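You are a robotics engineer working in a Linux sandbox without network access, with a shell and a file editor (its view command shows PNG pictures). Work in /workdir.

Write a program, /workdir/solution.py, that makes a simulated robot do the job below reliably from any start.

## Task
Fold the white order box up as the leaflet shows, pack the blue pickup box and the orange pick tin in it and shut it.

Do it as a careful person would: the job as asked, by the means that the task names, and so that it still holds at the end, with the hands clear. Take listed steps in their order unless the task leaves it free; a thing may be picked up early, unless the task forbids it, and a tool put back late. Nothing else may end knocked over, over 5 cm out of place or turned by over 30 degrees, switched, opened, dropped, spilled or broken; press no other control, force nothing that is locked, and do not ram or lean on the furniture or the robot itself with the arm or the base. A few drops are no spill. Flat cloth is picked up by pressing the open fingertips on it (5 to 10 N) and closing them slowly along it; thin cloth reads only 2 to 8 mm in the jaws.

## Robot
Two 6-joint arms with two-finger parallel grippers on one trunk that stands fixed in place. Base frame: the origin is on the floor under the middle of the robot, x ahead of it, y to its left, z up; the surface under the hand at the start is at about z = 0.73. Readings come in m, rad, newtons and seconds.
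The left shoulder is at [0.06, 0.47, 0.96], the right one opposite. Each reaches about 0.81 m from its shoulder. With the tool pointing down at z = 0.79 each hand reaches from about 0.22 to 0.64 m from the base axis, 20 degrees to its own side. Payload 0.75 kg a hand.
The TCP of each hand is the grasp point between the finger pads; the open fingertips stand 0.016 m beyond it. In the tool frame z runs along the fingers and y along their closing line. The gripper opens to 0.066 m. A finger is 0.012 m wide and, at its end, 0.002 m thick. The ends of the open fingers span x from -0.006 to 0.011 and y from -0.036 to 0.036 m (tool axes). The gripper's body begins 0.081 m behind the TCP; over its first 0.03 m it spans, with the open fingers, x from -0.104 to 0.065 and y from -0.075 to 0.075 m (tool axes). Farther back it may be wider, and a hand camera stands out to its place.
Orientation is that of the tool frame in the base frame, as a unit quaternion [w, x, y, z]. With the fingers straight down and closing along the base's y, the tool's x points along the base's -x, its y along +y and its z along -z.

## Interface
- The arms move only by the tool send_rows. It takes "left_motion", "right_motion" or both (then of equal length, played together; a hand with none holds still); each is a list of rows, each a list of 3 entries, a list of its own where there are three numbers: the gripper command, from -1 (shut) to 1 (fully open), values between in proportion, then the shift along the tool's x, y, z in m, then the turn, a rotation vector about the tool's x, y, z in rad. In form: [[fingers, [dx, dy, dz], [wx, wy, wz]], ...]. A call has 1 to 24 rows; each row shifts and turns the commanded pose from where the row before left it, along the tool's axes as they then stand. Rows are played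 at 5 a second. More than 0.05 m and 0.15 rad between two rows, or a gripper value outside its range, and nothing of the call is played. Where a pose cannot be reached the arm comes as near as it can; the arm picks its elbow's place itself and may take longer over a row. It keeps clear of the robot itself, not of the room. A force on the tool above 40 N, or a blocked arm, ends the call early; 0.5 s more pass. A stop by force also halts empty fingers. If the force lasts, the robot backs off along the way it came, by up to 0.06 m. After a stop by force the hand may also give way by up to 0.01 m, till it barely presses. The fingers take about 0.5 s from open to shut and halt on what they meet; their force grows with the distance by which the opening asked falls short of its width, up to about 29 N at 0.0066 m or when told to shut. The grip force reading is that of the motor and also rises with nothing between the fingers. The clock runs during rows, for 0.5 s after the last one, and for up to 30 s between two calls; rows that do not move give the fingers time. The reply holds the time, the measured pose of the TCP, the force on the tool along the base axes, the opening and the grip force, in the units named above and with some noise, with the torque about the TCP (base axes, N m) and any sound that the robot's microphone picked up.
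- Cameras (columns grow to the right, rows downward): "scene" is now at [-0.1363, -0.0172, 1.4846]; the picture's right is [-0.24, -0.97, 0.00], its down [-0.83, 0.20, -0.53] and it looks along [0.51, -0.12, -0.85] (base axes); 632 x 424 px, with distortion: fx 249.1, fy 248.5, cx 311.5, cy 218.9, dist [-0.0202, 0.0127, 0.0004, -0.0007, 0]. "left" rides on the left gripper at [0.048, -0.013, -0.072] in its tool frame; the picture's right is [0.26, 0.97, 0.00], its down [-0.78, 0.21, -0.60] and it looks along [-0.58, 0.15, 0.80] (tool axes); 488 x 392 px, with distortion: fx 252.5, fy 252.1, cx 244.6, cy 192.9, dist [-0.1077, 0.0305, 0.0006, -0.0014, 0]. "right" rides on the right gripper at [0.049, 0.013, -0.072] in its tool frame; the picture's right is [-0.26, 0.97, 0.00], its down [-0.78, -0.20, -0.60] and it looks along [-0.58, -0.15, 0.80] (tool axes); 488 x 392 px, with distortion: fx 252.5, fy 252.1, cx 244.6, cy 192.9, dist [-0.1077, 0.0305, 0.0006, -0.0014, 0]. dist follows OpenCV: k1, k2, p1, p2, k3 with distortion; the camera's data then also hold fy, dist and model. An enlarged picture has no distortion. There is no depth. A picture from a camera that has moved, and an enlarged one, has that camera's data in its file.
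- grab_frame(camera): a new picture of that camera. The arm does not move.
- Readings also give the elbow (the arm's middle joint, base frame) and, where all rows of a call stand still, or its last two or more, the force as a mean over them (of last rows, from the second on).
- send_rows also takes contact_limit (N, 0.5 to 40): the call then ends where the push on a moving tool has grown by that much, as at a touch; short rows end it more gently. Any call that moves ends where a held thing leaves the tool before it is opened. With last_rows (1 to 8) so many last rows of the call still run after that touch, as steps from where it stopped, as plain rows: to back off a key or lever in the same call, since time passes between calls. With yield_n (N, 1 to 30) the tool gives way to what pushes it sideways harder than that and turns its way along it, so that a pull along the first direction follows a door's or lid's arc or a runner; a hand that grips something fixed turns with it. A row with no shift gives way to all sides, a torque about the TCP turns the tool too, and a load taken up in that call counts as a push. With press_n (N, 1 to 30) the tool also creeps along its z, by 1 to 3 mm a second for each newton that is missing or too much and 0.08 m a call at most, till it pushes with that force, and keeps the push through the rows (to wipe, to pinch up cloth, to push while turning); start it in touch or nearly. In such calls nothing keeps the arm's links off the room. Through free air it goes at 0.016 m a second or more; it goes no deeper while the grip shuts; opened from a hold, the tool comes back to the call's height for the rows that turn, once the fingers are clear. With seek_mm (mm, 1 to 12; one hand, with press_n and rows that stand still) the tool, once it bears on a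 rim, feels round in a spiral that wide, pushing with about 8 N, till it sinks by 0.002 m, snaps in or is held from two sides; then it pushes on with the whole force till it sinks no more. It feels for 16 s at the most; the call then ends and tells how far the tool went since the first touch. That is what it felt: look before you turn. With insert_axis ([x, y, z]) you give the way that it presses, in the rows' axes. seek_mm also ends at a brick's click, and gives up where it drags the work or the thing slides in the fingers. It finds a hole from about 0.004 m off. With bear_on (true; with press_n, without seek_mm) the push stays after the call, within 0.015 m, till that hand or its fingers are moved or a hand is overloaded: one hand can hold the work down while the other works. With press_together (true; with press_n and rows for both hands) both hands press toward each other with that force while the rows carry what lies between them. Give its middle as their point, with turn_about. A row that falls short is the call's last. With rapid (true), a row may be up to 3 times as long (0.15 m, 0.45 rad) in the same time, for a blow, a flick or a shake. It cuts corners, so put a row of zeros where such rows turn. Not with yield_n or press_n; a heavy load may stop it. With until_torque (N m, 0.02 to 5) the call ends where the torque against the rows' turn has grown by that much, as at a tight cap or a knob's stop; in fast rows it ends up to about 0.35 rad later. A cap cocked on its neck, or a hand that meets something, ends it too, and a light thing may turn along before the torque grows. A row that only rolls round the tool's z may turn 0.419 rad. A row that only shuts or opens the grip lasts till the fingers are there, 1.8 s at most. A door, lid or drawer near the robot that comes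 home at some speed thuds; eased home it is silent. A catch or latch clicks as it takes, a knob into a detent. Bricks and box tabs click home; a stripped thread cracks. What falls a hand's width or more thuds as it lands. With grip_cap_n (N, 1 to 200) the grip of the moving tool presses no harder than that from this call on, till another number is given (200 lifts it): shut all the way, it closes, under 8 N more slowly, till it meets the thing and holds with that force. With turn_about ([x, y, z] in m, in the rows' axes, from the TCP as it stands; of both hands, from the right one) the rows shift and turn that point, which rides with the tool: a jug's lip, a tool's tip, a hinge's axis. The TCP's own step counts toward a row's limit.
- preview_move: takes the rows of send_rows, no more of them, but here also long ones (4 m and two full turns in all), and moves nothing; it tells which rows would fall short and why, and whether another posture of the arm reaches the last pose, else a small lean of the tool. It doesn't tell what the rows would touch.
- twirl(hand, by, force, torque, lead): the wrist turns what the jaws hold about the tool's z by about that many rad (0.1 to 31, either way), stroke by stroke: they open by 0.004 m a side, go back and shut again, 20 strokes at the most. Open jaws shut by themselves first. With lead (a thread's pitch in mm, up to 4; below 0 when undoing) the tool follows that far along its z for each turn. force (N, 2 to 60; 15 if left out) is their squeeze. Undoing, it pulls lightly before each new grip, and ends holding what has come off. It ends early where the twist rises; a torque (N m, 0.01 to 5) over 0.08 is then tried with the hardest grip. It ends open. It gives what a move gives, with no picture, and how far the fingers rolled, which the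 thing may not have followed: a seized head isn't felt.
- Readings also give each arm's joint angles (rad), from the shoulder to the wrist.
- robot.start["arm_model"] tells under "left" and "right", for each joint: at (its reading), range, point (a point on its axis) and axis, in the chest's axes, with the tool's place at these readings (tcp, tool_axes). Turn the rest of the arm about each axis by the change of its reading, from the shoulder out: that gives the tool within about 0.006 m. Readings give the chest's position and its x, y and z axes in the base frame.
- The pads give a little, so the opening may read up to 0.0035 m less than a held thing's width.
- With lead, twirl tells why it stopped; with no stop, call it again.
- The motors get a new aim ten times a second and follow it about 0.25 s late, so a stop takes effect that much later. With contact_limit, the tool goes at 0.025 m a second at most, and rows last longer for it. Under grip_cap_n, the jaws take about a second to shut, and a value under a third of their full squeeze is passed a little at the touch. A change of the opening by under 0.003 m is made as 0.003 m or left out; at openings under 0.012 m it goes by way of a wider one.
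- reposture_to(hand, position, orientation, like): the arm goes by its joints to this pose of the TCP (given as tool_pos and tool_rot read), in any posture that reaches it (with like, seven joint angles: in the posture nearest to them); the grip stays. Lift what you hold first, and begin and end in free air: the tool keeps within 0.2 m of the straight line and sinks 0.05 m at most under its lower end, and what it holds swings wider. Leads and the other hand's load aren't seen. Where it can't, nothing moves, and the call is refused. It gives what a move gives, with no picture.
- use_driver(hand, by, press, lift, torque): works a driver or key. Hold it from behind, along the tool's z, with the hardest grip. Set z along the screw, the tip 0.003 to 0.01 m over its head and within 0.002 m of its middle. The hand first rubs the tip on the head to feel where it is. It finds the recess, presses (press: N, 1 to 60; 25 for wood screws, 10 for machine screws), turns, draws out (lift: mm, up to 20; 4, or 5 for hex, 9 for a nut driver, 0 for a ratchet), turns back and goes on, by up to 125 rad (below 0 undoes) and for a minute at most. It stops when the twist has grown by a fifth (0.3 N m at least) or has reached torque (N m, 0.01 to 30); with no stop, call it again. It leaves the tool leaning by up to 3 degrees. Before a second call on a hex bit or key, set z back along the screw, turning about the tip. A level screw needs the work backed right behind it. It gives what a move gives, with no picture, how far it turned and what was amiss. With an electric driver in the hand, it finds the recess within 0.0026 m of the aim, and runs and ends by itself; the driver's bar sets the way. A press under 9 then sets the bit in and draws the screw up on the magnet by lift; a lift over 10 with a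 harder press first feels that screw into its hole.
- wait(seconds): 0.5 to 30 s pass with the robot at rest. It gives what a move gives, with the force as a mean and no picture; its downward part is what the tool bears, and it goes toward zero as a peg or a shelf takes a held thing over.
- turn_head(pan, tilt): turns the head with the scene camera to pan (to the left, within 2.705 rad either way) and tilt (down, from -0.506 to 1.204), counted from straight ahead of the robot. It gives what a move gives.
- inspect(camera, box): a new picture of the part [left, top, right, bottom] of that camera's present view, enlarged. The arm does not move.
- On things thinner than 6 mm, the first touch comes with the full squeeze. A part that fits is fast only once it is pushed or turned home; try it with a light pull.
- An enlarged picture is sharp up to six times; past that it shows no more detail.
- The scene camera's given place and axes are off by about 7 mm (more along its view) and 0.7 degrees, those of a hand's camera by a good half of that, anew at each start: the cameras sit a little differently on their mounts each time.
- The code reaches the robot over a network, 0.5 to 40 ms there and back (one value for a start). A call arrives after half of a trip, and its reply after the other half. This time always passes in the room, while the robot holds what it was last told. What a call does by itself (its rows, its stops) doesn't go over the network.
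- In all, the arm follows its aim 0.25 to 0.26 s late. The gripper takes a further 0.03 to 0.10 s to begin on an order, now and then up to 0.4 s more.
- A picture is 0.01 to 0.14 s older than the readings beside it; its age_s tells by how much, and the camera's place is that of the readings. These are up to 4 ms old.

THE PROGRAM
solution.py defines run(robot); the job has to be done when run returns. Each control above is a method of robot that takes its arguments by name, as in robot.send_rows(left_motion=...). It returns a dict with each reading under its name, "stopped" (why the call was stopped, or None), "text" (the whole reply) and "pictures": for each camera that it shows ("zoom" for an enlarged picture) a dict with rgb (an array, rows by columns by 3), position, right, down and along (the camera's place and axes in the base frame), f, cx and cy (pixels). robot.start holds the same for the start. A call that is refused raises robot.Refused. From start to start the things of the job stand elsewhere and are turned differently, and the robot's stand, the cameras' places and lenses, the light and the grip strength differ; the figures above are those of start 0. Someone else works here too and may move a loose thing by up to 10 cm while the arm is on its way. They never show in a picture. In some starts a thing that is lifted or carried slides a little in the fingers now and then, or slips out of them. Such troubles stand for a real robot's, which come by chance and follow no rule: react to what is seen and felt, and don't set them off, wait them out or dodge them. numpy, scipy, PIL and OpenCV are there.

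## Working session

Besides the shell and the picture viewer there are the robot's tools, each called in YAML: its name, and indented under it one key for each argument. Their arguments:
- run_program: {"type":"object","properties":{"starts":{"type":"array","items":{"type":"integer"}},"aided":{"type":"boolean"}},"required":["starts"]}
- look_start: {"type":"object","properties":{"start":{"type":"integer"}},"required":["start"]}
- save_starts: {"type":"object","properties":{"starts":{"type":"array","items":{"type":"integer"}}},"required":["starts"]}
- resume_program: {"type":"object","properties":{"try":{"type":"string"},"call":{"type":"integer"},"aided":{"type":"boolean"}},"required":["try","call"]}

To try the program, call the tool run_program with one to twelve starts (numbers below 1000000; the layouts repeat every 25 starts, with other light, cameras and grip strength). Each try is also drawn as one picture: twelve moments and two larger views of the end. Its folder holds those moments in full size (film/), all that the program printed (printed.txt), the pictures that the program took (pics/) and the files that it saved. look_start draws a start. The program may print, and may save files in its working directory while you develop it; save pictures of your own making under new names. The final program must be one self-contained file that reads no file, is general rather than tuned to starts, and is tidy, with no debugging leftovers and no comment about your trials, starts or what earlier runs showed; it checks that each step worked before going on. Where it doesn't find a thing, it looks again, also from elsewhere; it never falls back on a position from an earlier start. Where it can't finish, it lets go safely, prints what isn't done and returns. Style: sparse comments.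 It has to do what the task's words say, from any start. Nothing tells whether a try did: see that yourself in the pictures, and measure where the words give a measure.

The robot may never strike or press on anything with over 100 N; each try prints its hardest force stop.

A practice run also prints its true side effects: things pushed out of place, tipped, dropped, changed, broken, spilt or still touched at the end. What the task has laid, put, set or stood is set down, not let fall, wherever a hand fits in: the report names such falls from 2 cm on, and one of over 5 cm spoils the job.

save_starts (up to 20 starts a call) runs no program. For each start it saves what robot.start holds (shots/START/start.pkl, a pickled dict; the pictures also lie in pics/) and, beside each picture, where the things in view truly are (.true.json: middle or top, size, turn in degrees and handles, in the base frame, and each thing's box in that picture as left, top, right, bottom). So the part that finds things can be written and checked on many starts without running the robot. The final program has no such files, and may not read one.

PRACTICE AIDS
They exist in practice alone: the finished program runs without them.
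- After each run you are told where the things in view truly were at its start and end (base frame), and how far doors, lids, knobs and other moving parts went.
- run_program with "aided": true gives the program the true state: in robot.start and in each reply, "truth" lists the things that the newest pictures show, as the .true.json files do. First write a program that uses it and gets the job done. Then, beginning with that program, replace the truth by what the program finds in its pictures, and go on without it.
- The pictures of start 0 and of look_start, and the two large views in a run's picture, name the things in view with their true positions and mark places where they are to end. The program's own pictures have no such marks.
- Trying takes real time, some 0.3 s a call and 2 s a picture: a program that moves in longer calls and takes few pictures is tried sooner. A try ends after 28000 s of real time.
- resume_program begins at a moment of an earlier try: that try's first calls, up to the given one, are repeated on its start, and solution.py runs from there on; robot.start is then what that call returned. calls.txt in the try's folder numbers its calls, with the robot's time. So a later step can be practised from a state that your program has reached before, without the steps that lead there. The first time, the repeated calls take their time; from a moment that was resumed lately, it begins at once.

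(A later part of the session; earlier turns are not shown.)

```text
truly, at the start (base frame, m): white order box middle [0.395, 0.106, 0.731], turned 29.0 degrees; blue pickup box middle [0.658, -0.183, 0.749], turned -162.0 degrees; white order box inside top [0.394, 0.107, 0.733], turned 29.0 degrees; orange pick tin middle [0.636, -0.099, 0.747], turned -170.0 degrees; white order box back wall middle [0.336, 0.212, 0.731], turned to -0.0 degrees (shut 90.0, open 0.0); white order box left back ear middle [0.235, 0.156, 0.731], turned to 0.0 degrees (shut 90.0, open 0.0); white order box left side middle [0.293, 0.05, 0.731], turned to 0.0 degrees (shut 90.0, open 0.0); white order box right back ear middle [0.439, 0.268, 0.731], turned to 0.0 degrees (shut 90.0, open 0.0); white order box lid middle [0.281, 0.315, 0.731], turned to 0.0 degrees (shut 90.0, open 0.0); white order box right side middle [0.497, 0.162, 0.731], turned to 0.0 degrees (shut 90.0, open 0.0); white order box left lid wing middle [0.185, 0.266, 0.731], turned to 0.0 degrees (shut 90.0, open 0.0); white order box front wall middle [0.453, -0.001, 0.731], turned to -0.0 degrees (shut 90.0, open 0.0); white order box left front ear middle [0.351, -0.058, 0.731], turned to -0.0 degrees (shut 90.0, open 0.0); white order box wall top middle [0.467, -0.026, 0.731], turned to -0.0 degrees (shut 90.0, open 0.0); white order box right lid wing middle [0.373, 0.369, 0.731], turned to 0.0 degrees (shut 90.0, open 0.0); white order box right front ear middle [0.556, 0.054, 0.731], turned to -0.0 degrees (shut 90.0, open 0.0)
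truly, at the end (base frame, m): white order box middle [0.284, 0.147, 0.731], turned -11.0 degrees; blue pickup box middle [0.406, 0.038, 0.756], turned -123.0 degrees; white order box inside top [0.285, 0.148, 0.733], turned -11.0 degrees; orange pick tin middle [0.642, -0.094, 0.747], turned -167.0 degrees; white order box lid flap middle [0.312, 0.285, 0.956], turned to 51.6 degrees (shut 90.0, open 0.0); white order box lid middle [0.313, 0.291, 0.851], turned to 49.6 degrees (shut 90.0, open 0.0); white order box left lid wing middle [0.228, 0.288, 0.856], turned to 103.3 degrees (shut 90.0, open 0.0); yellow band t-shirt middle [0.277, 0.65, 0.765], its own corners (two of the hem, then the upper outer ends) [[0.33, 0.59, 0.732], [0.264, 0.63, 0.731], [0.334, 0.731, 0.731], [0.268, 0.555, 0.733]], the middle of its top edge [0.249, 0.752, 0.732], 17% lying open; white order box right lid wing middle [0.39, 0.256, 0.856], turned to 103.3 degrees (shut 90.0, open 0.0); white order box back wall middle [0.307, 0.262, 0.746], turned to 34.7 degrees (shut 90.0, open 0.0); white order box left back ear middle [0.24, 0.252, 0.757], turned to 86.5 degrees (shut 90.0, open 0.0); white order box right back ear middle [0.364, 0.227, 0.756], turned to 87.8 degrees (shut 90.0, open 0.0); white order box left side middle [0.194, 0.165, 0.757], turned to 89.1 degrees (shut 90.0, open 0.0); order box leaflet middle [0.679, 0.379, 0.863], turned -59.0 degrees; white order box right side middle [0.373, 0.129, 0.757], turned to 91.5 degrees (shut 90.0, open 0.0); order board middle [0.649, -0.149, 0.734], turned -163.0 degrees
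truly, parts that move: white order box back wall turns from 90 (shut) to 0 (open) degrees: -0 at the start, -4.2 to 90.5 on the way, 34.7 at the end; white order box left back ear turns from 90 (shut) to 0 (open) degrees: 0 at the start, -7.3 to 166.5 on the way, 86.5 at the end; white order box left side turns from 90 (shut) to 0 (open) degrees: 0 at the start, 0 to 138.7 on the way, 89.1 at the end; white order box right back ear turns from 90 (shut) to 0 (open) degrees: 0 at the start, 0 to 167.8 on the way, 87.8 at the end; white order box lid turns from 90 (shut) to 0 (open) degrees: 0 at the start, -3.3 to 106.6 on the way, 49.6 at the end; white order box right side turns from 90 (shut) to 0 (open) degrees: 0 at the start, 0 to 133.5 on the way, 91.5 at the end; white order box left lid wing turns from 90 (shut) to 0 (open) degrees: 0 at the start, -0.4 to 172 on the way, 103.3 at the end; white order box front wall turns from 90 (shut) to 0 (open) degrees: -0 at the start, -0 to 90.6 on the way, 89.4 at the end
FAULT tip 395
Step broken off: the front crease was not broken in
FAULT blue-125 891
Step broken off: the blue pickup box slipped from the fingers
Step broken off: the blue pickup box is not where it was seen
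Step broken off: the blue pickup box is not where it was seen
Step broken off: stopped in row 6 (right hand): the force on the tool passed its limit at 
Not done: packing, shutting (the blue pickup box was not found)

start 90: the program ran to its end; ended at 1329 s after 1199 calls; force stops 0; side effects: wj pick tin was dropped, not set down; orange pick tin was let fall 7 cm into its place; picture: runs/088_start90/film.png
truly, at the start (base frame, m): white order box middle [0.453, 0.128, 0.731], turned -6.0 degrees; blue pickup box middle [0.389, -0.248, 0.749], turned 149.0 degrees; white order box inside top [0.453, 0.129, 0.733], turned -6.0 degrees; orange pick tin middle [0.437, -0.176, 0.747], turned 141.0 degrees; order board middle [0.412, -0.213, 0.734], turned 146.0 degrees; white order box inner wall middle [0.436, -0.05, 0.731], turned to 0.0 degrees (shut 90.0, open 0.0); white order box left front ear middle [0.325, 0.017, 0.731], turned to -0.0 degrees (shut 90.0, open 0.0); white order box wall top middle [0.438, -0.022, 0.731], turned to -0.0 degrees (shut 90.0, open 0.0); white order box left side middle [0.337, 0.139, 0.731], turned to 0.0 degrees (shut 90.0, open 0.0); white order box front wall middle [0.441, 0.006, 0.731], turned to -0.0 degrees (shut 90.0, open 0.0); white order box left back ear middle [0.349, 0.259, 0.731], turned to 0.0 degrees (shut 90.0, open 0.0); white order box right front ear middle [0.557, -0.006, 0.731], turned to -0.0 degrees (shut 90.0, open 0.0); white order box back wall middle [0.464, 0.249, 0.731], turned to -0.0 degrees (shut 90.0, open 0.0); white order box right side middle [0.569, 0.116, 0.731], turned to 0.0 degrees (shut 90.0, open 0.0); white order box left lid wing middle [0.37, 0.378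, 0.731], turned to 0.0 degrees (shut 90.0, open 0.0)
truly, at the end (base frame, m): white order box middle [0.381, 0.041, 0.731], turned -5.0 degrees; blue pickup box middle [0.35, 0.024, 0.743], turned 85.0 degrees; white order box inside top [0.381, 0.043, 0.733], turned -5.0 degrees; orange pick tin middle [0.425, 0.011, 0.741], turned -85.0 degrees; order board middle [0.423, -0.218, 0.734], turned 143.0 degrees; white order box wall top middle [0.373, -0.052, 0.782], turned to 83.7 degrees (shut 90.0, open 0.0); white order box lid flap middle [0.394, 0.188, 0.957], turned to 58.5 degrees (shut 90.0, open 0.0); white order box front wall middle [0.373, -0.056, 0.757], turned to 89.5 degrees (shut 90.0, open 0.0); white order box inner wall middle [0.374, -0.049, 0.758], turned to 95.4 degrees (shut 90.0, open 0.0); white order box left lid wing middle [0.31, 0.178, 0.859], turned to 103.4 degrees (shut 90.0, open 0.0); white order box lid middle [0.394, 0.19, 0.853], turned to 43.0 degrees (shut 90.0, open 0.0); white order box right lid wing middle [0.474, 0.164, 0.859], turned to 103.4 degrees (shut 90.0, open 0.0); white order box left side middle [0.289, 0.049, 0.757], turned to 88.8 degrees (shut 90.0, open 0.0); white order box back wall middle [0.391, 0.157, 0.747], turned to 38.4 degrees (shut 90.0, open 0.0); white order box left back ear middle [0.325, 0.139, 0.757], turned to 89.3 degrees (shut 90.0, open 0.0); white order box right side middle [0.473, 0.033, 0.757], turned to 88.9 degrees (shut 90.0, open 0.0)
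truly, parts that move: white order box inner wall turns from 90 (shut) to 0 (open) degrees: 0 at the start, 0 to 110 on the way, 95.4 at the end; white order box left front ear turns from 90 (shut) to 0 (open) degrees: -0 at the start, -1.4 to 169.2 on the way, 89.6 at the end; white order box wall top turns from 90 (shut) to 0 (open) degrees: -0 at the start, -0.1 to 98.5 on the way, 83.7 at the end; white order box left side turns from 90 (shut) to 0 (open) degrees: 0 at the start, 0 to 133.1 on the way, 88.8 at the end; white order box front wall turns from 90 (shut) to 0 (open) degrees: -0 at the start, -0 to 90.6 on the way, 89.5 at the end; white order box left back ear turns from 90 (shut) to 0 (open) degrees: 0 at the start, 0 to 169.8 on the way, 89.3 at the end; white order box right front ear turns from 90 (shut) to 0 (open) degrees: -0 at the start, -0.9 to 168.9 on the way, 89.6 at the end; white order box back wall turns from 90 (shut) to 0 (open) degrees: -0 at the start, -2.8 to 90.5 on the way, 38.4 at the end
FAULT carry2 826
FAULT tin-70 929
Step broken off: the orange pick tin slipped from the fingers
Step broken off: the orange pick tin is not where it was seen
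Step broken off: the orange pick tin is not where it was seen
Step broken off: the orange pick tin is not where it was seen
Step broken off: the orange pick tin is not where it was seen
Not done: packing, shutting (the orange pick tin is not in its place)

start 84: the program ran to its end; ended at 1092 s after 1153 calls; force stops 0; side effects: none; picture: runs/088_start84/film.png
truly, at the start (base frame, m): white order box middle [0.464, 0.083, 0.731], turned -8.0 degrees; blue pickup box middle [0.602, -0.294, 0.749], turned -150.0 degrees; white order box inside top [0.465, 0.085, 0.733], turned -8.0 degrees; orange pick tin middle [0.563, -0.217, 0.747], turned -158.0 degrees; white order box left side middle [0.349, 0.099, 0.731], turned to 0.0 degrees (shut 90.0, open 0.0); white order box left back ear middle [0.365, 0.219, 0.731], turned to 0.0 degrees (shut 90.0, open 0.0); white order box inner wall middle [0.44, -0.093, 0.731], turned to 0.0 degrees (shut 90.0, open 0.0); white order box wall top middle [0.444, -0.066, 0.731], turned to -0.0 degrees (shut 90.0, open 0.0); white order box front wall middle [0.448, -0.038, 0.731], turned to -0.0 degrees (shut 90.0, open 0.0); white order box back wall middle [0.481, 0.204, 0.731], turned to -0.0 degrees (shut 90.0, open 0.0); white order box left front ear middle [0.332, -0.022, 0.731], turned to -0.0 degrees (shut 90.0, open 0.0); white order box left lid wing middle [0.392, 0.337, 0.731], turned to 0.0 degrees (shut 90.0, open 0.0); order board middle [0.583, -0.257, 0.734], turned -153.0 degrees; white order box right front ear middle [0.563, -0.054, 0.731], turned to -0.0 degrees (shut 90.0, open 0.0); white order box lid middle [0.497, 0.319, 0.731], turned to 0.0 degrees (shut 90.0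, open 0.0); white order box right side middle [0.58, 0.067, 0.731], turned to 0.0 degrees (shut 90.0, open 0.0)
truly, at the end (base frame, m): white order box middle [0.38, 0.031, 0.731], turned -6.0 degrees; white order box wall top middle [0.37, -0.062, 0.782], turned to 84.8 degrees (shut 90.0, open 0.0); white order box front wall middle [0.369, -0.066, 0.757], turned to 89.5 degrees (shut 90.0, open 0.0); white order box left front ear middle [0.308, -0.055, 0.757], turned to 89.6 degrees (shut 90.0, open 0.0); white order box inner wall middle [0.37, -0.059, 0.758], turned to 94.4 degrees (shut 90.0, open 0.0); white order box lid flap middle [0.371, -0.054, 0.754], turned to 85.3 degrees (shut 90.0, open 0.0); order board middle [0.583, -0.257, 0.734], turned -153.0 degrees; white order box lid middle [0.381, 0.038, 0.778], turned to 94.4 degrees (shut 90.0, open 0.0); white order box left side middle [0.289, 0.041, 0.757], turned to 89.6 degrees (shut 90.0, open 0.0); white order box left lid wing middle [0.298, 0.044, 0.759], turned to 102.6 degrees (shut 90.0, open 0.0); white order box right lid wing middle [0.463, 0.026, 0.759], turned to 102.5 degrees (shut 90.0, open 0.0); white order box right side middle [0.471, 0.021, 0.757], turned to 89.6 degrees (shut 90.0, open 0.0); white order box back wall middle [0.391, 0.128, 0.757], turned to 87.7 degrees (shut 90.0, open 0.0)
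truly, parts that move: white order box left side turns from 90 (shut) to 0 (open) degrees: 0 at the start, 0 to 138.9 on the way, 89.6 at the end; white order box left back ear turns from 90 (shut) to 0 (open) degrees: 0 at the start, -8.1 to 167.7 on the way, 89.6 at the end; white order box inner wall turns from 90 (shut) to 0 (open) degrees: 0 at the start, 0 to 110.2 on the way, 94.4 at the end; white order box wall top turns from 90 (shut) to 0 (open) degrees: -0 at the start, -0.1 to 97.9 on the way, 84.8 at the end; white order box front wall turns from 90 (shut) to 0 (open) degrees: -0 at the start, -0 to 90.5 on the way, 89.5 at the end; white order box back wall turns from 90 (shut) to 0 (open) degrees: -0 at the start, -2.8 to 90.5 on the way, 87.7 at the end; white order box left front ear turns from 90 (shut) to 0 (open) degrees: -0 at the start, -8.2 to 165.9 on the way, 89.6 at the end; white order box left lid wing turns from 90 (shut) to 0 (open) degrees: 0 at the start, -0.3 to 172 on the way, 102.6 at the end
FAULT wing 546
FAULT blue-95 973
Step broken off: the blue pickup box slipped from the fingers
Step broken off: the blue pickup box is not where it was seen

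start 69: the program ran to its end; ended at 1121 s after 1068 calls; force stops 0; side effects: none; picture: runs/088_start69/film.png
truly, at the start (base frame, m): white order box middle [0.341, 0.061, 0.731], turned 12.0 degrees; blue pickup box middle [0.416, -0.263, 0.749], turned -26.0 degrees; white order box inside top [0.341, 0.063, 0.733], turned 12.0 degrees; orange pick tin middle [0.375, -0.339, 0.747], turned -34.0 degrees; white order box back wall middle [0.315, 0.18, 0.731], turned to -0.0 degrees (shut 90.0, open 0.0); white order box right side middle [0.455, 0.086, 0.731], turned to 0.0 degrees (shut 90.0, open 0.0); white order box left side middle [0.227, 0.036, 0.731], turned to 0.0 degrees (shut 90.0, open 0.0); white order box front wall middle [0.367, -0.058, 0.731], turned to -0.0 degrees (shut 90.0, open 0.0); white order box right back ear middle [0.429, 0.204, 0.731], turned to 0.0 degrees (shut 90.0, open 0.0); white order box wall top middle [0.373, -0.086, 0.731], turned to -0.0 degrees (shut 90.0, open 0.0); white order box right front ear middle [0.481, -0.034, 0.731], turned to -0.0 degrees (shut 90.0, open 0.0); white order box left front ear middle [0.253, -0.084, 0.731], turned to -0.0 degrees (shut 90.0, open 0.0); white order box inner wall middle [0.379, -0.113, 0.731], turned to 0.0 degrees (shut 90.0, open 0.0); order board middle [0.396, -0.3, 0.734], turned -29.0 degrees; white order box lid middle [0.29, 0.294, 0.731], turned to 0.0 degrees (shut 90.0, open 0.0); white order box right lid wing middle [0.393, 0.32, 0.731], turned to 0.0 degrees (shut 90.0, open 0.0)
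truly, at the end (base frame, m): white order box middle [0.377, 0.042, 0.731], turned -7.0 degrees; order board middle [0.396, -0.3, 0.734], turned -29.0 degrees; white order box wall top middle [0.365, -0.051, 0.782], turned to 87.3 degrees (shut 90.0, open 0.0); white order box front wall middle [0.365, -0.054, 0.757], turned to 89.4 degrees (shut 90.0, open 0.0); white order box left front ear middle [0.304, -0.043, 0.757], turned to 89.6 degrees (shut 90.0, open 0.0); white order box inner wall middle [0.366, -0.047, 0.757], turned to 91.9 degrees (shut 90.0, open 0.0); white order box lid flap middle [0.366, -0.043, 0.754], turned to 85.3 degrees (shut 90.0, open 0.0); white order box lid middle [0.377, 0.049, 0.778], turned to 94.4 degrees (shut 90.0, open 0.0); white order box left side middle [0.285, 0.053, 0.757], turned to 89.6 degrees (shut 90.0, open 0.0); white order box left lid wing middle [0.295, 0.056, 0.759], turned to 102.5 degrees (shut 90.0, open 0.0); white order box back wall middle [0.388, 0.139, 0.757], turned to 87.7 degrees (shut 90.0, open 0.0); white order box right lid wing middle [0.459, 0.036, 0.759], turned to 102.5 degrees (shut 90.0, open 0.0); yellow band t-shirt middle [0.655, 0.564, 0.765], its own corners (two of the hem, then the upper outer ends) [[0.651, 0.483, 0.732], [0.632, 0.559, 0.731], [0.753, 0.58, 0.731], [0.582, 0.503, 0.733]], the middle of its top edge [0.708, 0.656, 0.732], 17% lying open; white order box right side middle [0.468, 0.031, 0.757], turned to 89.6 degrees (shut 90.0, open 0.0)
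truly, parts that move: white order box back wall turns from 90 (shut) to 0 (open) degrees: -0 at the start, -2.8 to 90.5 on the way, 87.7 at the end; white order box right side turns from 90 (shut) to 0 (open) degrees: 0 at the start, 0 to 135.5 on the way, 89.6 at the end; white order box left side turns from 90 (shut) to 0 (open) degrees: 0 at the start, 0 to 142 on the way, 89.6 at the end; white order box front wall turns from 90 (shut) to 0 (open) degrees: -0 at the start, -0 to 90.6 on the way, 89.4 at the end; white order box right back ear turns from 90 (shut) to 0 (open) degrees: 0 at the start, -2 to 167.6 on the way, 89.5 at the end; white order box wall top turns from 90 (shut) to 0 (open) degrees: -0 at the start, -0.1 to 98.3 on the way, 87.3 at the end; white order box right front ear turns from 90 (shut) to 0 (open) degrees: -0 at the start, -2 to 171.3 on the way, 89.6 at the end; white order box left front ear turns from 90 (shut) to 0 (open) degrees: -0 at the start, -14.5 to 165.2 on the way, 89.6 at the end
FAULT tip 366
Step broken off: the front crease was not broken in
FAULT flap 833
FAULT tin-100 946
Step broken off: the orange pick tin slipped from the fingers
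Step broken off: the orange pick tin was not gripped
```

```bash
cd /workdir; cat mk.sh; wc -l src/*.py; ls; cat src/g_job.py
```

```text
if [ "$1" = final ]; then cat src/*.py | grep -v '#D$' > solution.py; else cat src/*.py dev/aid.py "$@" > solution.py; fi
  302 src/a_arm.py
   81 src/b_box.py
  170 src/c_see.py
   57 src/c_see2.py
  230 src/d_eyes.py
  260 src/e_tray.py
  235 src/f_lid.py
  188 src/g_job.py
 1523 total
ana1.py
ana2.py
ana3.py
ana4.py
ana5.py
ana6.py
crop.py
dev
mk.sh
mock.py
mont.py
mv.py
pic.py
pics
rect.py
rep.py
res.py
runs
shots
solution.py
src
src_087
start0
top.py
v
window.py
ROLLED = {'front wall': 89.5, 'wall top': 81, 'inner wall': 98, 'left side': 88.6, 'right side': 88.6,
          'left front ear': 89.6, 'right front ear': 89.6}
# Where the box has to lie for both hands to reach their work, the slack in that, and how it is brought there.
FOR_SIDES = Box((0.435, 0.12), 12 * DEG), (9, 15, 3.5), Tray.shift, ([(0, 290), (0, 230), (30, 170), (40, 120)], [(0, -170), (-40, -170), (0, -125)])
FOR_TRAY = Box((0.392, 0.11), -3 * DEG), (9, 15, 3.5), Tray.shift, ([(0, 290), (0, 200)], [(0, -175), (0, -20)])
FOR_LID = Box((0.402, 0.1), -4 * DEG), (16, 22, 6), Lid.drag
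FOR_WINGS = Box((0.328, 0.01), -89 * DEG), (13, 13, 4.5), Lid.drag
FOR_SHUTTING = Box((0.372, 0.04), -5 * DEG), (22, 20, 8), Lid.drag


class Job(Lid):
    def grasp(self, item, place):
        """The poses to take an item and to set it down that suit the arm best."""
        arm, grips = self.right, []
        for lean, flip, again in itertools.product((0, 10, -10, 20, -20, 30, -30), (0, 180), (90, 270)):
            hand = frame([sin(lean), 0, -cos(lean)], Y)
            take = Pose(place[:3] + Z * (0.005 + 0.005 * abs(sin(lean))), rotv(Z * (place[3] + flip * DEG)) @ hand)
            put = Pose(self.box.at(*item.spot, 3) + Z * (take.p - place[:3]), self.box.B @ rotv(Z * again * DEG) @ hand, 0.0)
            way = [take.up(0.08).toward(put.up(0.08), t) for t in np.linspace(0, 1, 8)]
            swing = np.linalg.norm(logr(take.R.T @ put.R))
            grips.append((min(arm.room([take, *way, put]), 0.4) - 0.002 * abs(lean) - 0.03 * swing, take, put))
        return max(grips, key=lambda grip: grip[0])[1:]

    def pack(self, item, place):
        arm, views, (take, _) = self.right, [], self.grasp(item, place)
        for aside in ((0.04, 0, 0), (0.06, 0.04, -0.01), (0.03, -0.045, -0.02)):
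            self.travel(arm, take.but(p=take.p + take.R @ aside).up(0.07))
            views.append(self.shoot(arm))
            seen = item.find(views + [self.zoom(place[None, :3], 0.12)], place[:2], 0.05) if len(views) > 1 else None
            self.keep('goods', (list(views), item.name, seen))  #D
            if seen is not None:
                break
        else:
            raise Failed(f'the {item.name} is not where it was seen')
        self.spotted(item, place, seen)  #D
        take, put = self.grasp(item, seen)
        self.travel(arm, take.up(0.04), TABLE + 0.05)
        self.go(arm, take, free=True, step=0.015)
        if arm.tip[2] - take.p[2] > 0.008:
            self.go(arm, take.up(0.04))
            raise Failed(f'the fingers came down on the {item.name}')
        if abs(self.grip(arm, take, 12) - item.size[1]) > 0.006:
            raise Failed(f'the {item.name} was not gripped')
        print('held', end=' ', flush=True)  #D
        way = [take.but(w=0).toward(put, t) for t in np.linspace(0, 1, 12)]
        apart = [np.abs(self.box.B.T @ (pose.p - self.box.c))[:2].max() for pose in way]
        self.go(arm, *[pose.up(TABLE + np.interp(d, (0.17, 0.21), (0.075, 0.05)) - pose.p[2]) for pose, d in zip(way, apart)], put.up(0.025), free=True)
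        if abs(arm.opening - item.size[1]) > 0.006:
            raise Failed(f'the {item.name} slipped from the fingers')
        print('over', end=' ', flush=True)  #D
        self.go(arm, put.up(-0.003), put.up(-0.003), step=0.006)
        self.release(arm, put, min(item.size[1] + 0.016, JAWS))
        print('put', end=' ', flush=True)  #D
        self.go(arm, arm.aim.up(0.09))

    def clear(self):
        """Let go of everything and lift the hands."""
        self.relax()
        here = {arm: Pose(arm.tip, arm.R, min(JAWS, arm.opening + 0.016)) for arm in self.arms if not arm.parked()}
        for ways in ({arm: [pose] * 5 for arm, pose in here.items()},
                     {arm: [pose.back(0.03).up(0.01), pose.back(0.04).up(0.06)] for arm, pose in here.items() if pose.p[2] < 1.0}):
            with contextlib.suppress(Failed, self.robot.Refused):
                self.move(ways, grip_cap_n=200, anyway=True)
        for arm in here:
            pose = arm.tcp(arm.q - arm.offset)
            with contextlib.suppress(self.robot.Refused):
                self.take(self.robot.reposture_to(hand=arm.name, position=pose.p.tolist(), orientation=np.roll(Rot.from_matrix(pose.R).as_quat(), 1).tolist()))
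                arm.settle(arm.aim.w)
                arm.command = pose

    def attempt(self, step, *more):
        """Do a step, take the hands aside, and tell whether it ran to its end."""
        try:
            step(*more)
        except (Failed, self.robot.Refused) as trouble:
            print('Step broken off:', str(trouble)[:160])
            self.trace(trouble)  #D
            self.clear()
            return False
        else:
            return True
        finally:
            self.park()

    def bring(self, goal, slack, step, *more):
        """Have the box at the goal, within the slack (mm, mm, degrees)."""
        for ease in (1, 1, 1, 1.25, 1.5, 2):
            if (np.abs(np.r_[(self.box.c - goal.c)[:2] / MM, (self.box.yaw - goal.yaw) / DEG]) / slack < ease).all():
                return
            self.attempt(step, self, goal, *more)
            self.look_lid() if self.fixed else self.look()
        raise Failed('the box could not be brought into reach')

    def until(self, wanted, place, step, *more):
        """Do a step till its creases are seen to stand as wanted: the least and the usual angle of each."""
        for _ in range(4):
            self.bring(*place)
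            self.attempt(step, *more)
            self.look({**{name: self.box.angles[name] for name in ('back wall', 'lid') if self.fixed}, **{name: usual for name, (_, usual) in wanted.items()}})
            if all(self.box.angles[name] >= least for name, (least, _) in wanted.items()):
                return
        raise Failed('not folded: ' + ', '.join(wanted))

    def survey(self):
        self.park()
        for _ in range(4):
            self.box = self.find_blank()
            if self.attempt(self.bring, *FOR_SIDES) and self.attempt(self.calibrate):
                return self.look()
        raise Failed('the cameras could not be calibrated')

    def make_sides(self):
        for step, angles in ((self.pry, (4.5, 8)), (self.sweep, (66, 70))):
            for s in (1, -1):
                self.until({SIDE[s] + ' side': angles}, FOR_SIDES, step, s)

    def make_ears(self):
        for e, s in itertools.product((1, -1), repeat=2):
            self.until({f'{SIDE[s]} {END[e]} ear': (78, 88)}, FOR_TRAY, self.ear, s, e)

    def make_front(self):
        self.clicks = 0
        for _ in range(4):
            self.bring(*FOR_TRAY)
            self.attempt(self.roll)
            if self.clicks:
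                self.box, self.fixed = self.box.but(ROLLED), (*ROLLED, 'left back ear', 'right back ear')
                return self.look()
            self.look(ROLLED)
        raise Failed('the tabs of the front wall did not click in')

    def make_lid(self):
        self.until({'back wall': (30, 44), 'lid': (35, 52)}, FOR_LID, self.raise_lid, FOR_WINGS[0])

    def make_wings(self):
        self.until({'left lid wing': (82, 96)}, FOR_WINGS, self.fold_wing, -1)
        self.until({'left lid wing': (94, 101), 'right lid wing': (88, 96)}, FOR_WINGS, self.fold_wing, 1)

    def make_flap(self):
        def fold_and_carry():
            self.fold_flap()
            self.carry(FOR_SHUTTING[0])
        self.until({'lid flap': (42, 57)}, FOR_WINGS, fold_and_carry)
        self.bring(*FOR_SHUTTING)

    def fill(self):
        packed = []
        for item in GOODS:
            set_down = False
            for left in range(5, -1, -1):
                place = self.find(item, packed)
                self.park()
                self.look_lid()
                off = np.linalg.norm((place[:3] - self.box.at(*item.spot))[:2])
                if set_down and off < 0.022 or left < 3 and off < 0.04:
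                    break
                if not left:
                    raise Failed(f'the {item.name} is not in its place')
                set_down = self.attempt(self.pack, item, place)
            packed.append(place)

    def close(self):
        for _ in range(4):
            if self.box.angles['back wall'] + self.box.angles['lid'] < 140:
                self.bring(*FOR_SHUTTING)
            self.attempt(self.shut)
            angles = self.look({'back wall': 88, 'lid': 93, 'lid flap': 86}).angles
            if angles['back wall'] > 80 and angles['back wall'] + angles['lid'] > 178:
                return
        raise Failed('the lid stands open')


def run(robot):
    job = Job(robot)
    stages = [('finding the box', job.survey), ('sides', job.make_sides), ('ears', job.make_ears), ('front wall', job.make_front),
              ('back wall', job.make_lid), ('wings', job.make_wings), ('flap', job.make_flap), ('packing', job.fill), ('shutting', job.close)]
    for done, (_, stage) in enumerate(stages):
        try:
            if job.begin(stage): continue  #D
            stage()
        except (Failed, robot.Refused) as trouble:
            job.trace(trouble)  #D
            job.clear()
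            print(f'Not done: {", ".join(name for name, _ in stages[done:])} ({str(trouble)[:200]})')
            job.save()  #D
            return
        except Exception: job.save(); raise  #D
    job.save()  #D
```

```bash
cd /workdir; cat src/d_eyes.py; cat src/c_see2.py
```

```text
CELL = 0.004
PLAN = np.stack(np.meshgrid(np.arange(-0.1, 1.2, CELL), np.arange(-0.75, 0.95, CELL), TABLE, indexing='ij'), -1)[:, :, 0]
CUBE = np.array(list(itertools.product((-1, 1), repeat=3)))
# Hand poses over the blank for calibration: place (mm), lean along u and v, roll (degrees).
SURVEY = {'left': [(-100, 270, 130, -10, -30, -20), (60, 130, 70, 0, 30, -170), (-80, 100, 130, 40, -40, 100),
                   (-160, 160, 110, 40, 15, -60), (-10, -190, 90, 10, -35, 40), (-60, -120, 50, -15, -25, 10)],
          'right': [(-60, -140, 70, 40, -35, 160), (-40, -190, 60, -5, 15, 80), (-70, -190, 80, 20, 40, 80),
                    (-110, -90, 50, -25, 40, 10), (-150, 60, 140, 20, 35, -50), (-160, -90, 90, 30, -10, 70)]}


def corners(box):
    return [box.place(np.full(len(panel[3]), i), np.pad(panel[3], ((0, 0), (0, 1)))) for i, panel in enumerate(PANELS.values())]


def warmth(view):
    """For each pixel: 1 where it is warmer and lighter than the table, -1 where it is like it, 0 where hidden."""
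    tone = view.log[..., 0] - 0.88 * view.log[..., 1]
    xy = view.project(PLAN[95:190:2, 110:340:2])[0]
    table = sample(tone, xy)[sample(view.hidden, xy, cv2.INTER_NEAREST, 1) == 0]
    return np.tanh((tone - np.percentile(table, 15) - 0.1) / 0.04) * (view.hidden == 0)


def locate(view, box, turns, reach):
    """Where the box's shadow on the table, as the camera casts it, best matches what isn't table."""
    seen = sample(warmth(view), view.project(PLAN)[0]).astype(np.float32)
    best, home = (-np.inf,), np.round((box.c - PLAN[0, 0])[:2] / CELL).astype(int)
    count = int(reach / CELL)
    seen = cv2.getRectSubPix(seen, (2 * (count + 130) + 1,) * 2, (int(home[1]), int(home[0])))
    for turn in turns:
        shadow = np.zeros((261, 261), np.uint8)
        for P in corners(Box(box.c, box.yaw + turn * DEG, box.angles)):
            P = view.p + (P - view.p) * (view.p[2] - TABLE) / (view.p[2] - P[:, 2:])
            cv2.fillPoly(shadow, [np.int32(((P - PLAN[tuple(home)])[:, 1::-1] / CELL + 130) * 8)], 1, shift=3)
        pattern = 2.0 * shadow - cv2.dilate(shadow, np.ones((11, 11))) - 0.75 * cv2.erode(shadow, np.ones((11, 11)))
        _, score, _, at = cv2.minMaxLoc(cv2.matchTemplate(seen, np.float32(pattern / np.abs(pattern).sum()), cv2.TM_CCORR))
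        best = max(best, (score, turn, at))
    _, turn, at = best
    return Box(box.c[:2] + (np.array(at[::-1]) - count) * CELL, box.yaw + turn * DEG, box.angles)


def moved(box, by, names=()):
    return Box(box.c[:2] + by[:2], box.yaw + by[2], {**box.angles, **{name: box.angles[name] + a for name, a in zip(names, by[3:])}})


def track(views, was, changes, fixed, far):
    """Fit the box to the scene's view and those of the hands; the creases in changes should have moved to those angles, but may not have."""
    bare, old, expected = [np.minimum(warmth(view), 0) for view in views], was.angles, was.but(changes).angles

    def merit(box, views):
        edges = [Edges(view, box) for view in views]
        return sum(e.support().sum() + table[e.label >= 0].sum() * np.median(np.r_[e.pixel, 1]) ** 2 / 40 for e, table in zip(edges, bare))

    def refine(box, reaches):
        loose = [name for name in NAMES[1:] if name not in fixed and (name in changes or box.angles[name] > 2)]

        def model(x):
            return moved(box, x, loose), views[:1] + [view.nudged(by) for view, by in zip(views[1:], x[3 + len(loose):].reshape(-1, 6))]
        sigma = [0.01, 0.01, 0.05] + [5 if name in changes else 2 for name in loose] + ([0.002] * 3 + [0.005] * 3) * len(views[1:])
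        return model(fit(model, np.array(sigma), reaches)[0])

    def unbend(box, seen):
        """Try other angles for the creases that have moved or don't match."""
        edges = [Edges(view, box) for view in seen]
        owner, support = np.concatenate([e.owner for e in edges]), np.concatenate([e.support() for e in edges])
        for name in NAMES[1:]:
            if name not in fixed and (name in changes or len(views) > 2 and support[owner == NAMES.index(name)].sum() < -3):
                hinged = name in ('back wall', 'lid')
                angles = np.r_[box.angles[name], 0:max(old[name], expected[name], 0 if hinged else 92) + 20:3 if hinged else 6]
                box = max((box.but({name: a}) for a in angles), key=lambda b: merit(b, seen) - min(abs(b.angles[name] - expected[name]), 40) / 8)
        if 'lid' in changes:
            back, lid = box.angles['back wall'], box.angles['lid']
            box = max((box.bent(back + d, lid - d * k) for d in range(-36, 37, 4) for k in (1.05, 1.25) if -5 <= back + d < 95), key=lambda b: merit(b, seen))
        return box

    def search(guess):
        found = locate(views[0], guess, np.arange(-48, 49, 3) if far else np.arange(-12, 13, 2), 0.2 if far else 0.045)
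        box, seen = max((refine(start, (10, 7, 4)) for start in (found, guess)), key=lambda fitted: merit(*fitted))
        between = [box.but({name: old[name] + (angle - old[name]) * t for name, angle in changes.items()}) for t in np.linspace(1, 0, 9)]
        box = max([box] + between, key=lambda box: merit(box, seen))
        for _ in range(3):
            before = box
            box, seen = refine(unbend(box, seen), (7, 5, 3, 2))
            if all(abs(box.angles[name] - before.angles[name]) < 5 for name in NAMES):
                break
        return box, seen
    guesses = [was.but(changes)] + [was] * int(len(views) > 2 and any(abs(expected[name] - old[name]) > 15 for name in changes))
    box, seen = max(map(search, guesses), key=lambda fitted: merit(*fitted))
    return box, [Edges(view, box).search(2).share() for view in seen]


class Camera:
    """A hand's camera: its given and its true place in the tool's frame."""

    def __init__(self, arm, picture):
        view, self.arm = View(picture), arm
        self.given = self.true = view.seen_from(arm.R.T @ (view.p - arm.tip), arm.R.T @ view.R)

    def shoot(self, robot):
        """A view, and the joints' readings for it."""
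        view = View(robot.grab_frame(camera=self.arm.name)['pictures'][self.arm.name])
        R = view.R @ self.given.R.T
        return view, self.arm.ik(view.p - R @ self.given.p, R)[0]

    def learn(self, views):
        """Find the fingers, which stay put in these views."""
        still = copy.copy(self.given)
        still.rgb = np.max([view.rgb for view in views], 0)
        grey = still.rgb.mean(2)
        still.hidden = cv2.dilate(np.uint8(grey < 0.5 * np.percentile(grey, 70)), np.ones((15, 15)))
        self.true = still.seen_from(still.p + find_fingers(still), still.R)

    def turned(self, by):
        return self.true.seen_from(rotv(by) @ self.true.p, rotv(by) @ self.true.R)

    def placed(self, view, q, by=np.zeros(9)):
        p, R = self.arm.chain(q + self.arm.offset + by[:6])[:2]
        true = self.turned(by[6:])
        view = view.seen_from(p + R @ true.p, R @ true.R)
        view.hidden = true.hidden
        return view


class Eyes(Motion):
    def __init__(self, robot):
        super().__init__(robot)
        self.scene, self.fix = View(robot.start['pictures']['scene']), np.zeros(6)
        self.cameras = {arm: Camera(arm, robot.start['pictures'][arm.name]) for arm in self.arms}
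        self.fixed, self.calibrated = (), False

    def mask(self, view):
        view.cover(view.hidden, np.array([(x, y, 0.835) for x in (-0.3, 0.197) for y in (-0.7, 0.7)]))
        for arm in self.arms:
            joints = arm.chain(arm.q)[3]
            fingers = [np.array([(x, s * (arm.opening / 2 + y), z) for xs, ys, z in (((-0.009, 0.009), (-0.004, 0.007), 0.004), ((-0.028, 0.028), (-0.002, 0.034), -0.06), ((-0.028, 0.028), (-0.002, 0.034), -0.1))
                                 for x in xs for y in ys]) for s in (1, -1)]
            parts = [np.vstack([joints[i] + CUBE * r, joints[k] + CUBE * r]) for i, k, r in ((1, 2, 0.05), (2, 4, 0.033))]
            for part in parts + [arm.tip + points @ arm.R.T for points in (*fingers, HULL[:16] * 1.08, np.vstack([HULL[:8], HULL[16:]]) * 1.08)]:
                view.cover(view.hidden, part)
        return view

    def zoom(self, points, margin=0.06):
        """An enlarged view of the scene round these points."""
        xy = self.scene.project((points[:, None] + CUBE * margin * [1, 1, 0]).reshape(-1, 3))[0]
        size = np.array(self.scene.size[::-1])
        half = np.array([3, 2]) * int(np.clip(np.ceil((np.ptp(xy, axis=0) / [6, 4]).max()), 18, size[0] // 6))
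        middle = np.clip((xy.min(0) + xy.max(0)) // 2, half, size - half).astype(int)
        reply = self.robot.inspect(camera='scene', box=np.r_[middle - half, middle + half].tolist())
        return self.mask(View(reply['pictures']['zoom']).nudged(self.fix))

    def look(self, changes=None):
        """Bring the model of the box up to date; parked hands look too. A box that has been moved is sought farther off."""
        def seek(about, turn=0, far=False):
            guess = Box(about.c, about.yaw + turn * DEG, self.box.angles)
            views = [self.zoom(np.vstack(corners(guess) + corners(guess.but(changes))), 0.18 if far else 0.05)] + hands
            box, shares = track(views, guess, changes, self.fixed if self.calibrated else NAMES, far)
            self.views, self.shares = views, [round(share, 1) for share in shares]  #D
            return (shares[0] + np.mean(shares)) / 2, box
        changes, hands = changes or {}, [self.shoot(arm) for arm in self.arms if self.calibrated and arm.parked()]
        best = seek(self.box)
        for turn in (0, 80, -80):
            if best[0] < 0.58:
                best = max(best, seek(seek(self.box, turn, True)[1]), key=lambda found: found[0])
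        if best[0] < 0.42:
            raise Failed('the order box was lost from sight')
        self.box = best[1]
        return self.box

    def find_blank(self):
        """Find the flat box; its known size also tells roughly where the scene camera sits."""
        def nudge(x):
            return x[3:9] + x[9] * np.r_[self.scene.R[:, 2], 0, 0, 0]
        for pan in (0, 0.5, -0.5, None):
            view = self.zoom(np.array([[0.15, -0.3, TABLE], [0.7, 0.6, TABLE]]))
            box = locate(view, Box((0.42, 0.1), 0), range(-180, 180, 4), 0.3)
            sigma = np.array([0.04, 0.04, 0.1] + [0.004] * 3 + [0.008] * 3 + [0.025])
            x, (edges,) = fit(lambda x: (moved(box, x), [view.nudged(nudge(x))]), sigma, (20, 14, 10, 6, 4, 3))
            if edges.share() > 0.5:
                self.fix = self.fix + nudge(x)
                return moved(box, x)
            if pan is not None:
                self.take(self.robot.turn_head(pan=pan, tilt=0.95))
                self.scene = View(self.robot.grab_frame(camera='scene')['pictures']['scene'])
        raise Failed('the flat order box was not found')

    def shoot(self, arm):
        return self.cameras[arm].placed(*self.cameras[arm].shoot(self.robot))

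    def find(self, item, taken):
        """Look for an item from the head, and then through the right hand's camera from over the table."""
        arm, shots = self.right, []
        for spot in (None, (0.36, -0.29), self.box.at(-20, -70)[:2], (0.52, -0.27), (0.3, -0.18), (0.52, -0.12), (0.4, -0.4)):
            if spot is not None:
                self.travel(arm, arm.finger(np.r_[spot, TABLE + 0.14]).but(w=JAWS))
            shots.append(self.shoot(arm))
            views = [self.zoom(np.array([[0.25, -0.45, TABLE], [0.7, 0.2, TABLE]]))] + shots[-2:]
            place = item.find(views, (0.48, -0.15), (0.3, 0.45), taken)
            self.keep('goods', (views, item.name, place))  #D
            if place is not None:
                return place
        raise Failed(f'the {item.name} was not found')

    def calibrate(self):
        """Find the joints' offsets and the cameras' true places from pictures of the flat blank."""
        box = self.box
        shots, scenes = [], [self.zoom(np.vstack(corners(box)))]
        for arm, camera in self.cameras.items():
            for u, v, z, a, b, roll in SURVEY[arm.name]:
                self.travel(arm, Pose(box.at(u, v, z), box.B @ frame([np.tan(a * DEG), np.tan(b * DEG), -1], [-sin(roll), cos(roll), 0])))
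                shots.append((arm, *camera.shoot(self.robot)))
            self.park(arm)
            shots.append((arm, *camera.shoot(self.robot)))
            camera.learn([view for owner, view, _ in shots if owner is arm])
        scenes.append(self.zoom(np.vstack(corners(box))))
        own = {self.left: np.s_[9:18], self.right: np.s_[18:]}

        def model(x):
            return moved(box, x), [self.cameras[arm].placed(view, q, x[own[arm]]) for arm, view, q in shots] + [scene.nudged(x[3:9]) for scene in scenes]
        sigma = np.array([0.02, 0.02, 0.04] + [0.007, 0.007, 0.007, 0.012, 0.012, 0.012] + [0.02, 0.01, 0.01, 0.04, 0.03, 0.04, 0.003, 0.003, 0.003] * 2)
        x, edges = fit(model, sigma, (40, 28, 20, 14, 10, 7, 5, 4, 3))
        self.keep('cal', (shots, scenes, box, [c.true for c in self.cameras.values()]))  #D
        self.say('cal', round(min(e.share() for e in edges), 1))  #D
        if np.median([e.share() for e in edges]) < 0.4 or min(e.share() for e in edges[-2:]) < 0.5:
            raise Failed('the pictures of the blank do not agree')
        self.fix, self.calibrated = self.fix + x[3:9], True
        for arm, camera in self.cameras.items():
            arm.correct(x[own[arm]][:6])
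            camera.true = camera.turned(x[own[arm]][6:])
        self.box = moved(box, x)


class Item:
    """A thing to pack: a block, the height at which its paint begins, the hue that tells it from the ground, and its spot in the tray (mm)."""

    def __init__(self, name, size, bare, hue, spot):
        self.name, self.size, self.bare, self.hue, self.spot = name, np.array(size) * MM, bare * MM, np.float32(hue), spot

    def across(self, view, places, gap):
        """The hue inside and outside the four sides of the outline; a place is the middle of the foot and the yaw."""
        angle, half = places[:, 3:] + np.arange(4) * np.pi / 2, np.resize(self.size[:2], 4)[:, None] / 2
        out = np.stack([np.cos(angle), np.sin(angle), 0 * angle], -1)
        middle = places[:, None, :3] + out * half
        middle[..., 2] += np.where(((view.p - middle) * out).sum(-1) < 0, self.size[2], self.bare)
        P = middle[:, :, None] + (np.cross(Z, out) * half[::-1])[:, :, None] * np.linspace(-0.7, 0.7, 5)[:, None]
        way = out[:, :, None] * (gap + view.project(P)[1][..., None] / view.K[0, 0])
        return np.array([sample(view.tint, view.project(P + t * way)[0].reshape(-1, 20, 2), outside=np.nan).reshape(-1, 4, 5) for t in (-2.5, -1, 1, 2.5)])

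    def sharpness(self, views, places, gap):
        steps = [(b - c) / (np.maximum(np.abs(a - d), np.abs(b - c)) + 0.03) for a, b, c, d in (self.across(view, places, gap) for view in views)]
        sides = np.nan_to_num(steps).mean(3)
        return sides.max(0).mean(1) + sides.max(0).min(1) + sides.mean((0, 2))

    def proof(self, views, place):
        """The share of the ground round the outline, on its worst side, that has less of the hue than most of the rim within."""
        sides = []
        for view in views:
            _, rim, *outer = self.across(view, place[None], 0.002)[:, 0]
            sides.append((np.array(outer) < np.percentile(np.nan_to_num(rim, nan=9), 25) - 0.025).mean((0, 2)))
        return (np.max(sides, 0).min() + np.max(sides, 0).mean()) / 2

    def find(self, views, middle, reach, taken=()):
        """The item's place within reach of the middle, or None; it isn't sought where other items are known to lie."""
        for view in views:
            view.tint = np.where(view.hidden, np.nan, view.log @ self.hue)
        xs, ys = (np.arange(m - r, m + r, 0.007) for m, r in zip(middle, np.resize(reach, 2)))
        layers = [np.array(list(itertools.product(xs, ys, [TABLE + 0.006], [yaw * DEG]))) for yaw in range(0, 180, 15)]
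        places, scores = np.vstack(layers), np.concatenate([self.sharpness(views, layer, 0.005) for layer in layers])
        for other in taken:
            scores[np.linalg.norm(places[:, :2] - other[:2], axis=1) < 0.046] = -9
        steps, found = np.array(list(itertools.product((0, -1, 1), repeat=4))) * [1, 1, 1.5, 25], []
        for _ in range(16):
            place = places[scores.argmax()]
            scores[np.linalg.norm((places - place) * [1, 1, 0, 0.03], axis=1) < 0.02] = -9
            for gap in (4, 4, 3, 3, 2, 2, 2, 1.5, 1.5, 1, 1, 0.5):
                near = place + steps * gap * MM / 2
                near[:, 2] = np.clip(near[:, 2], TABLE - 0.002, TABLE + 0.012)
                place = near[self.sharpness(views, near, gap * MM).argmax()]
            found.append(place)
        proofs = np.array([self.proof(views, place) for place in found])
        best = (proofs + 0.4 * self.sharpness(views, np.array(found), 0.001)).argmax()
        self.scores = np.sort(proofs[[np.linalg.norm(p[:2] - found[best][:2]) > 0.04 for p in found]])[-1:].round(2), proofs[best].round(2)  #D
        return found[best] if proofs[best] > 0.74 else None


GOODS = (Item('blue pickup box', (100, 52, 21), 0, (-0.5, 0, 0.5), (-28, -15)),
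         Item('orange pick tin', (59, 41, 17), 13, (1, -1.35, 0.35), (38, -20)))
```

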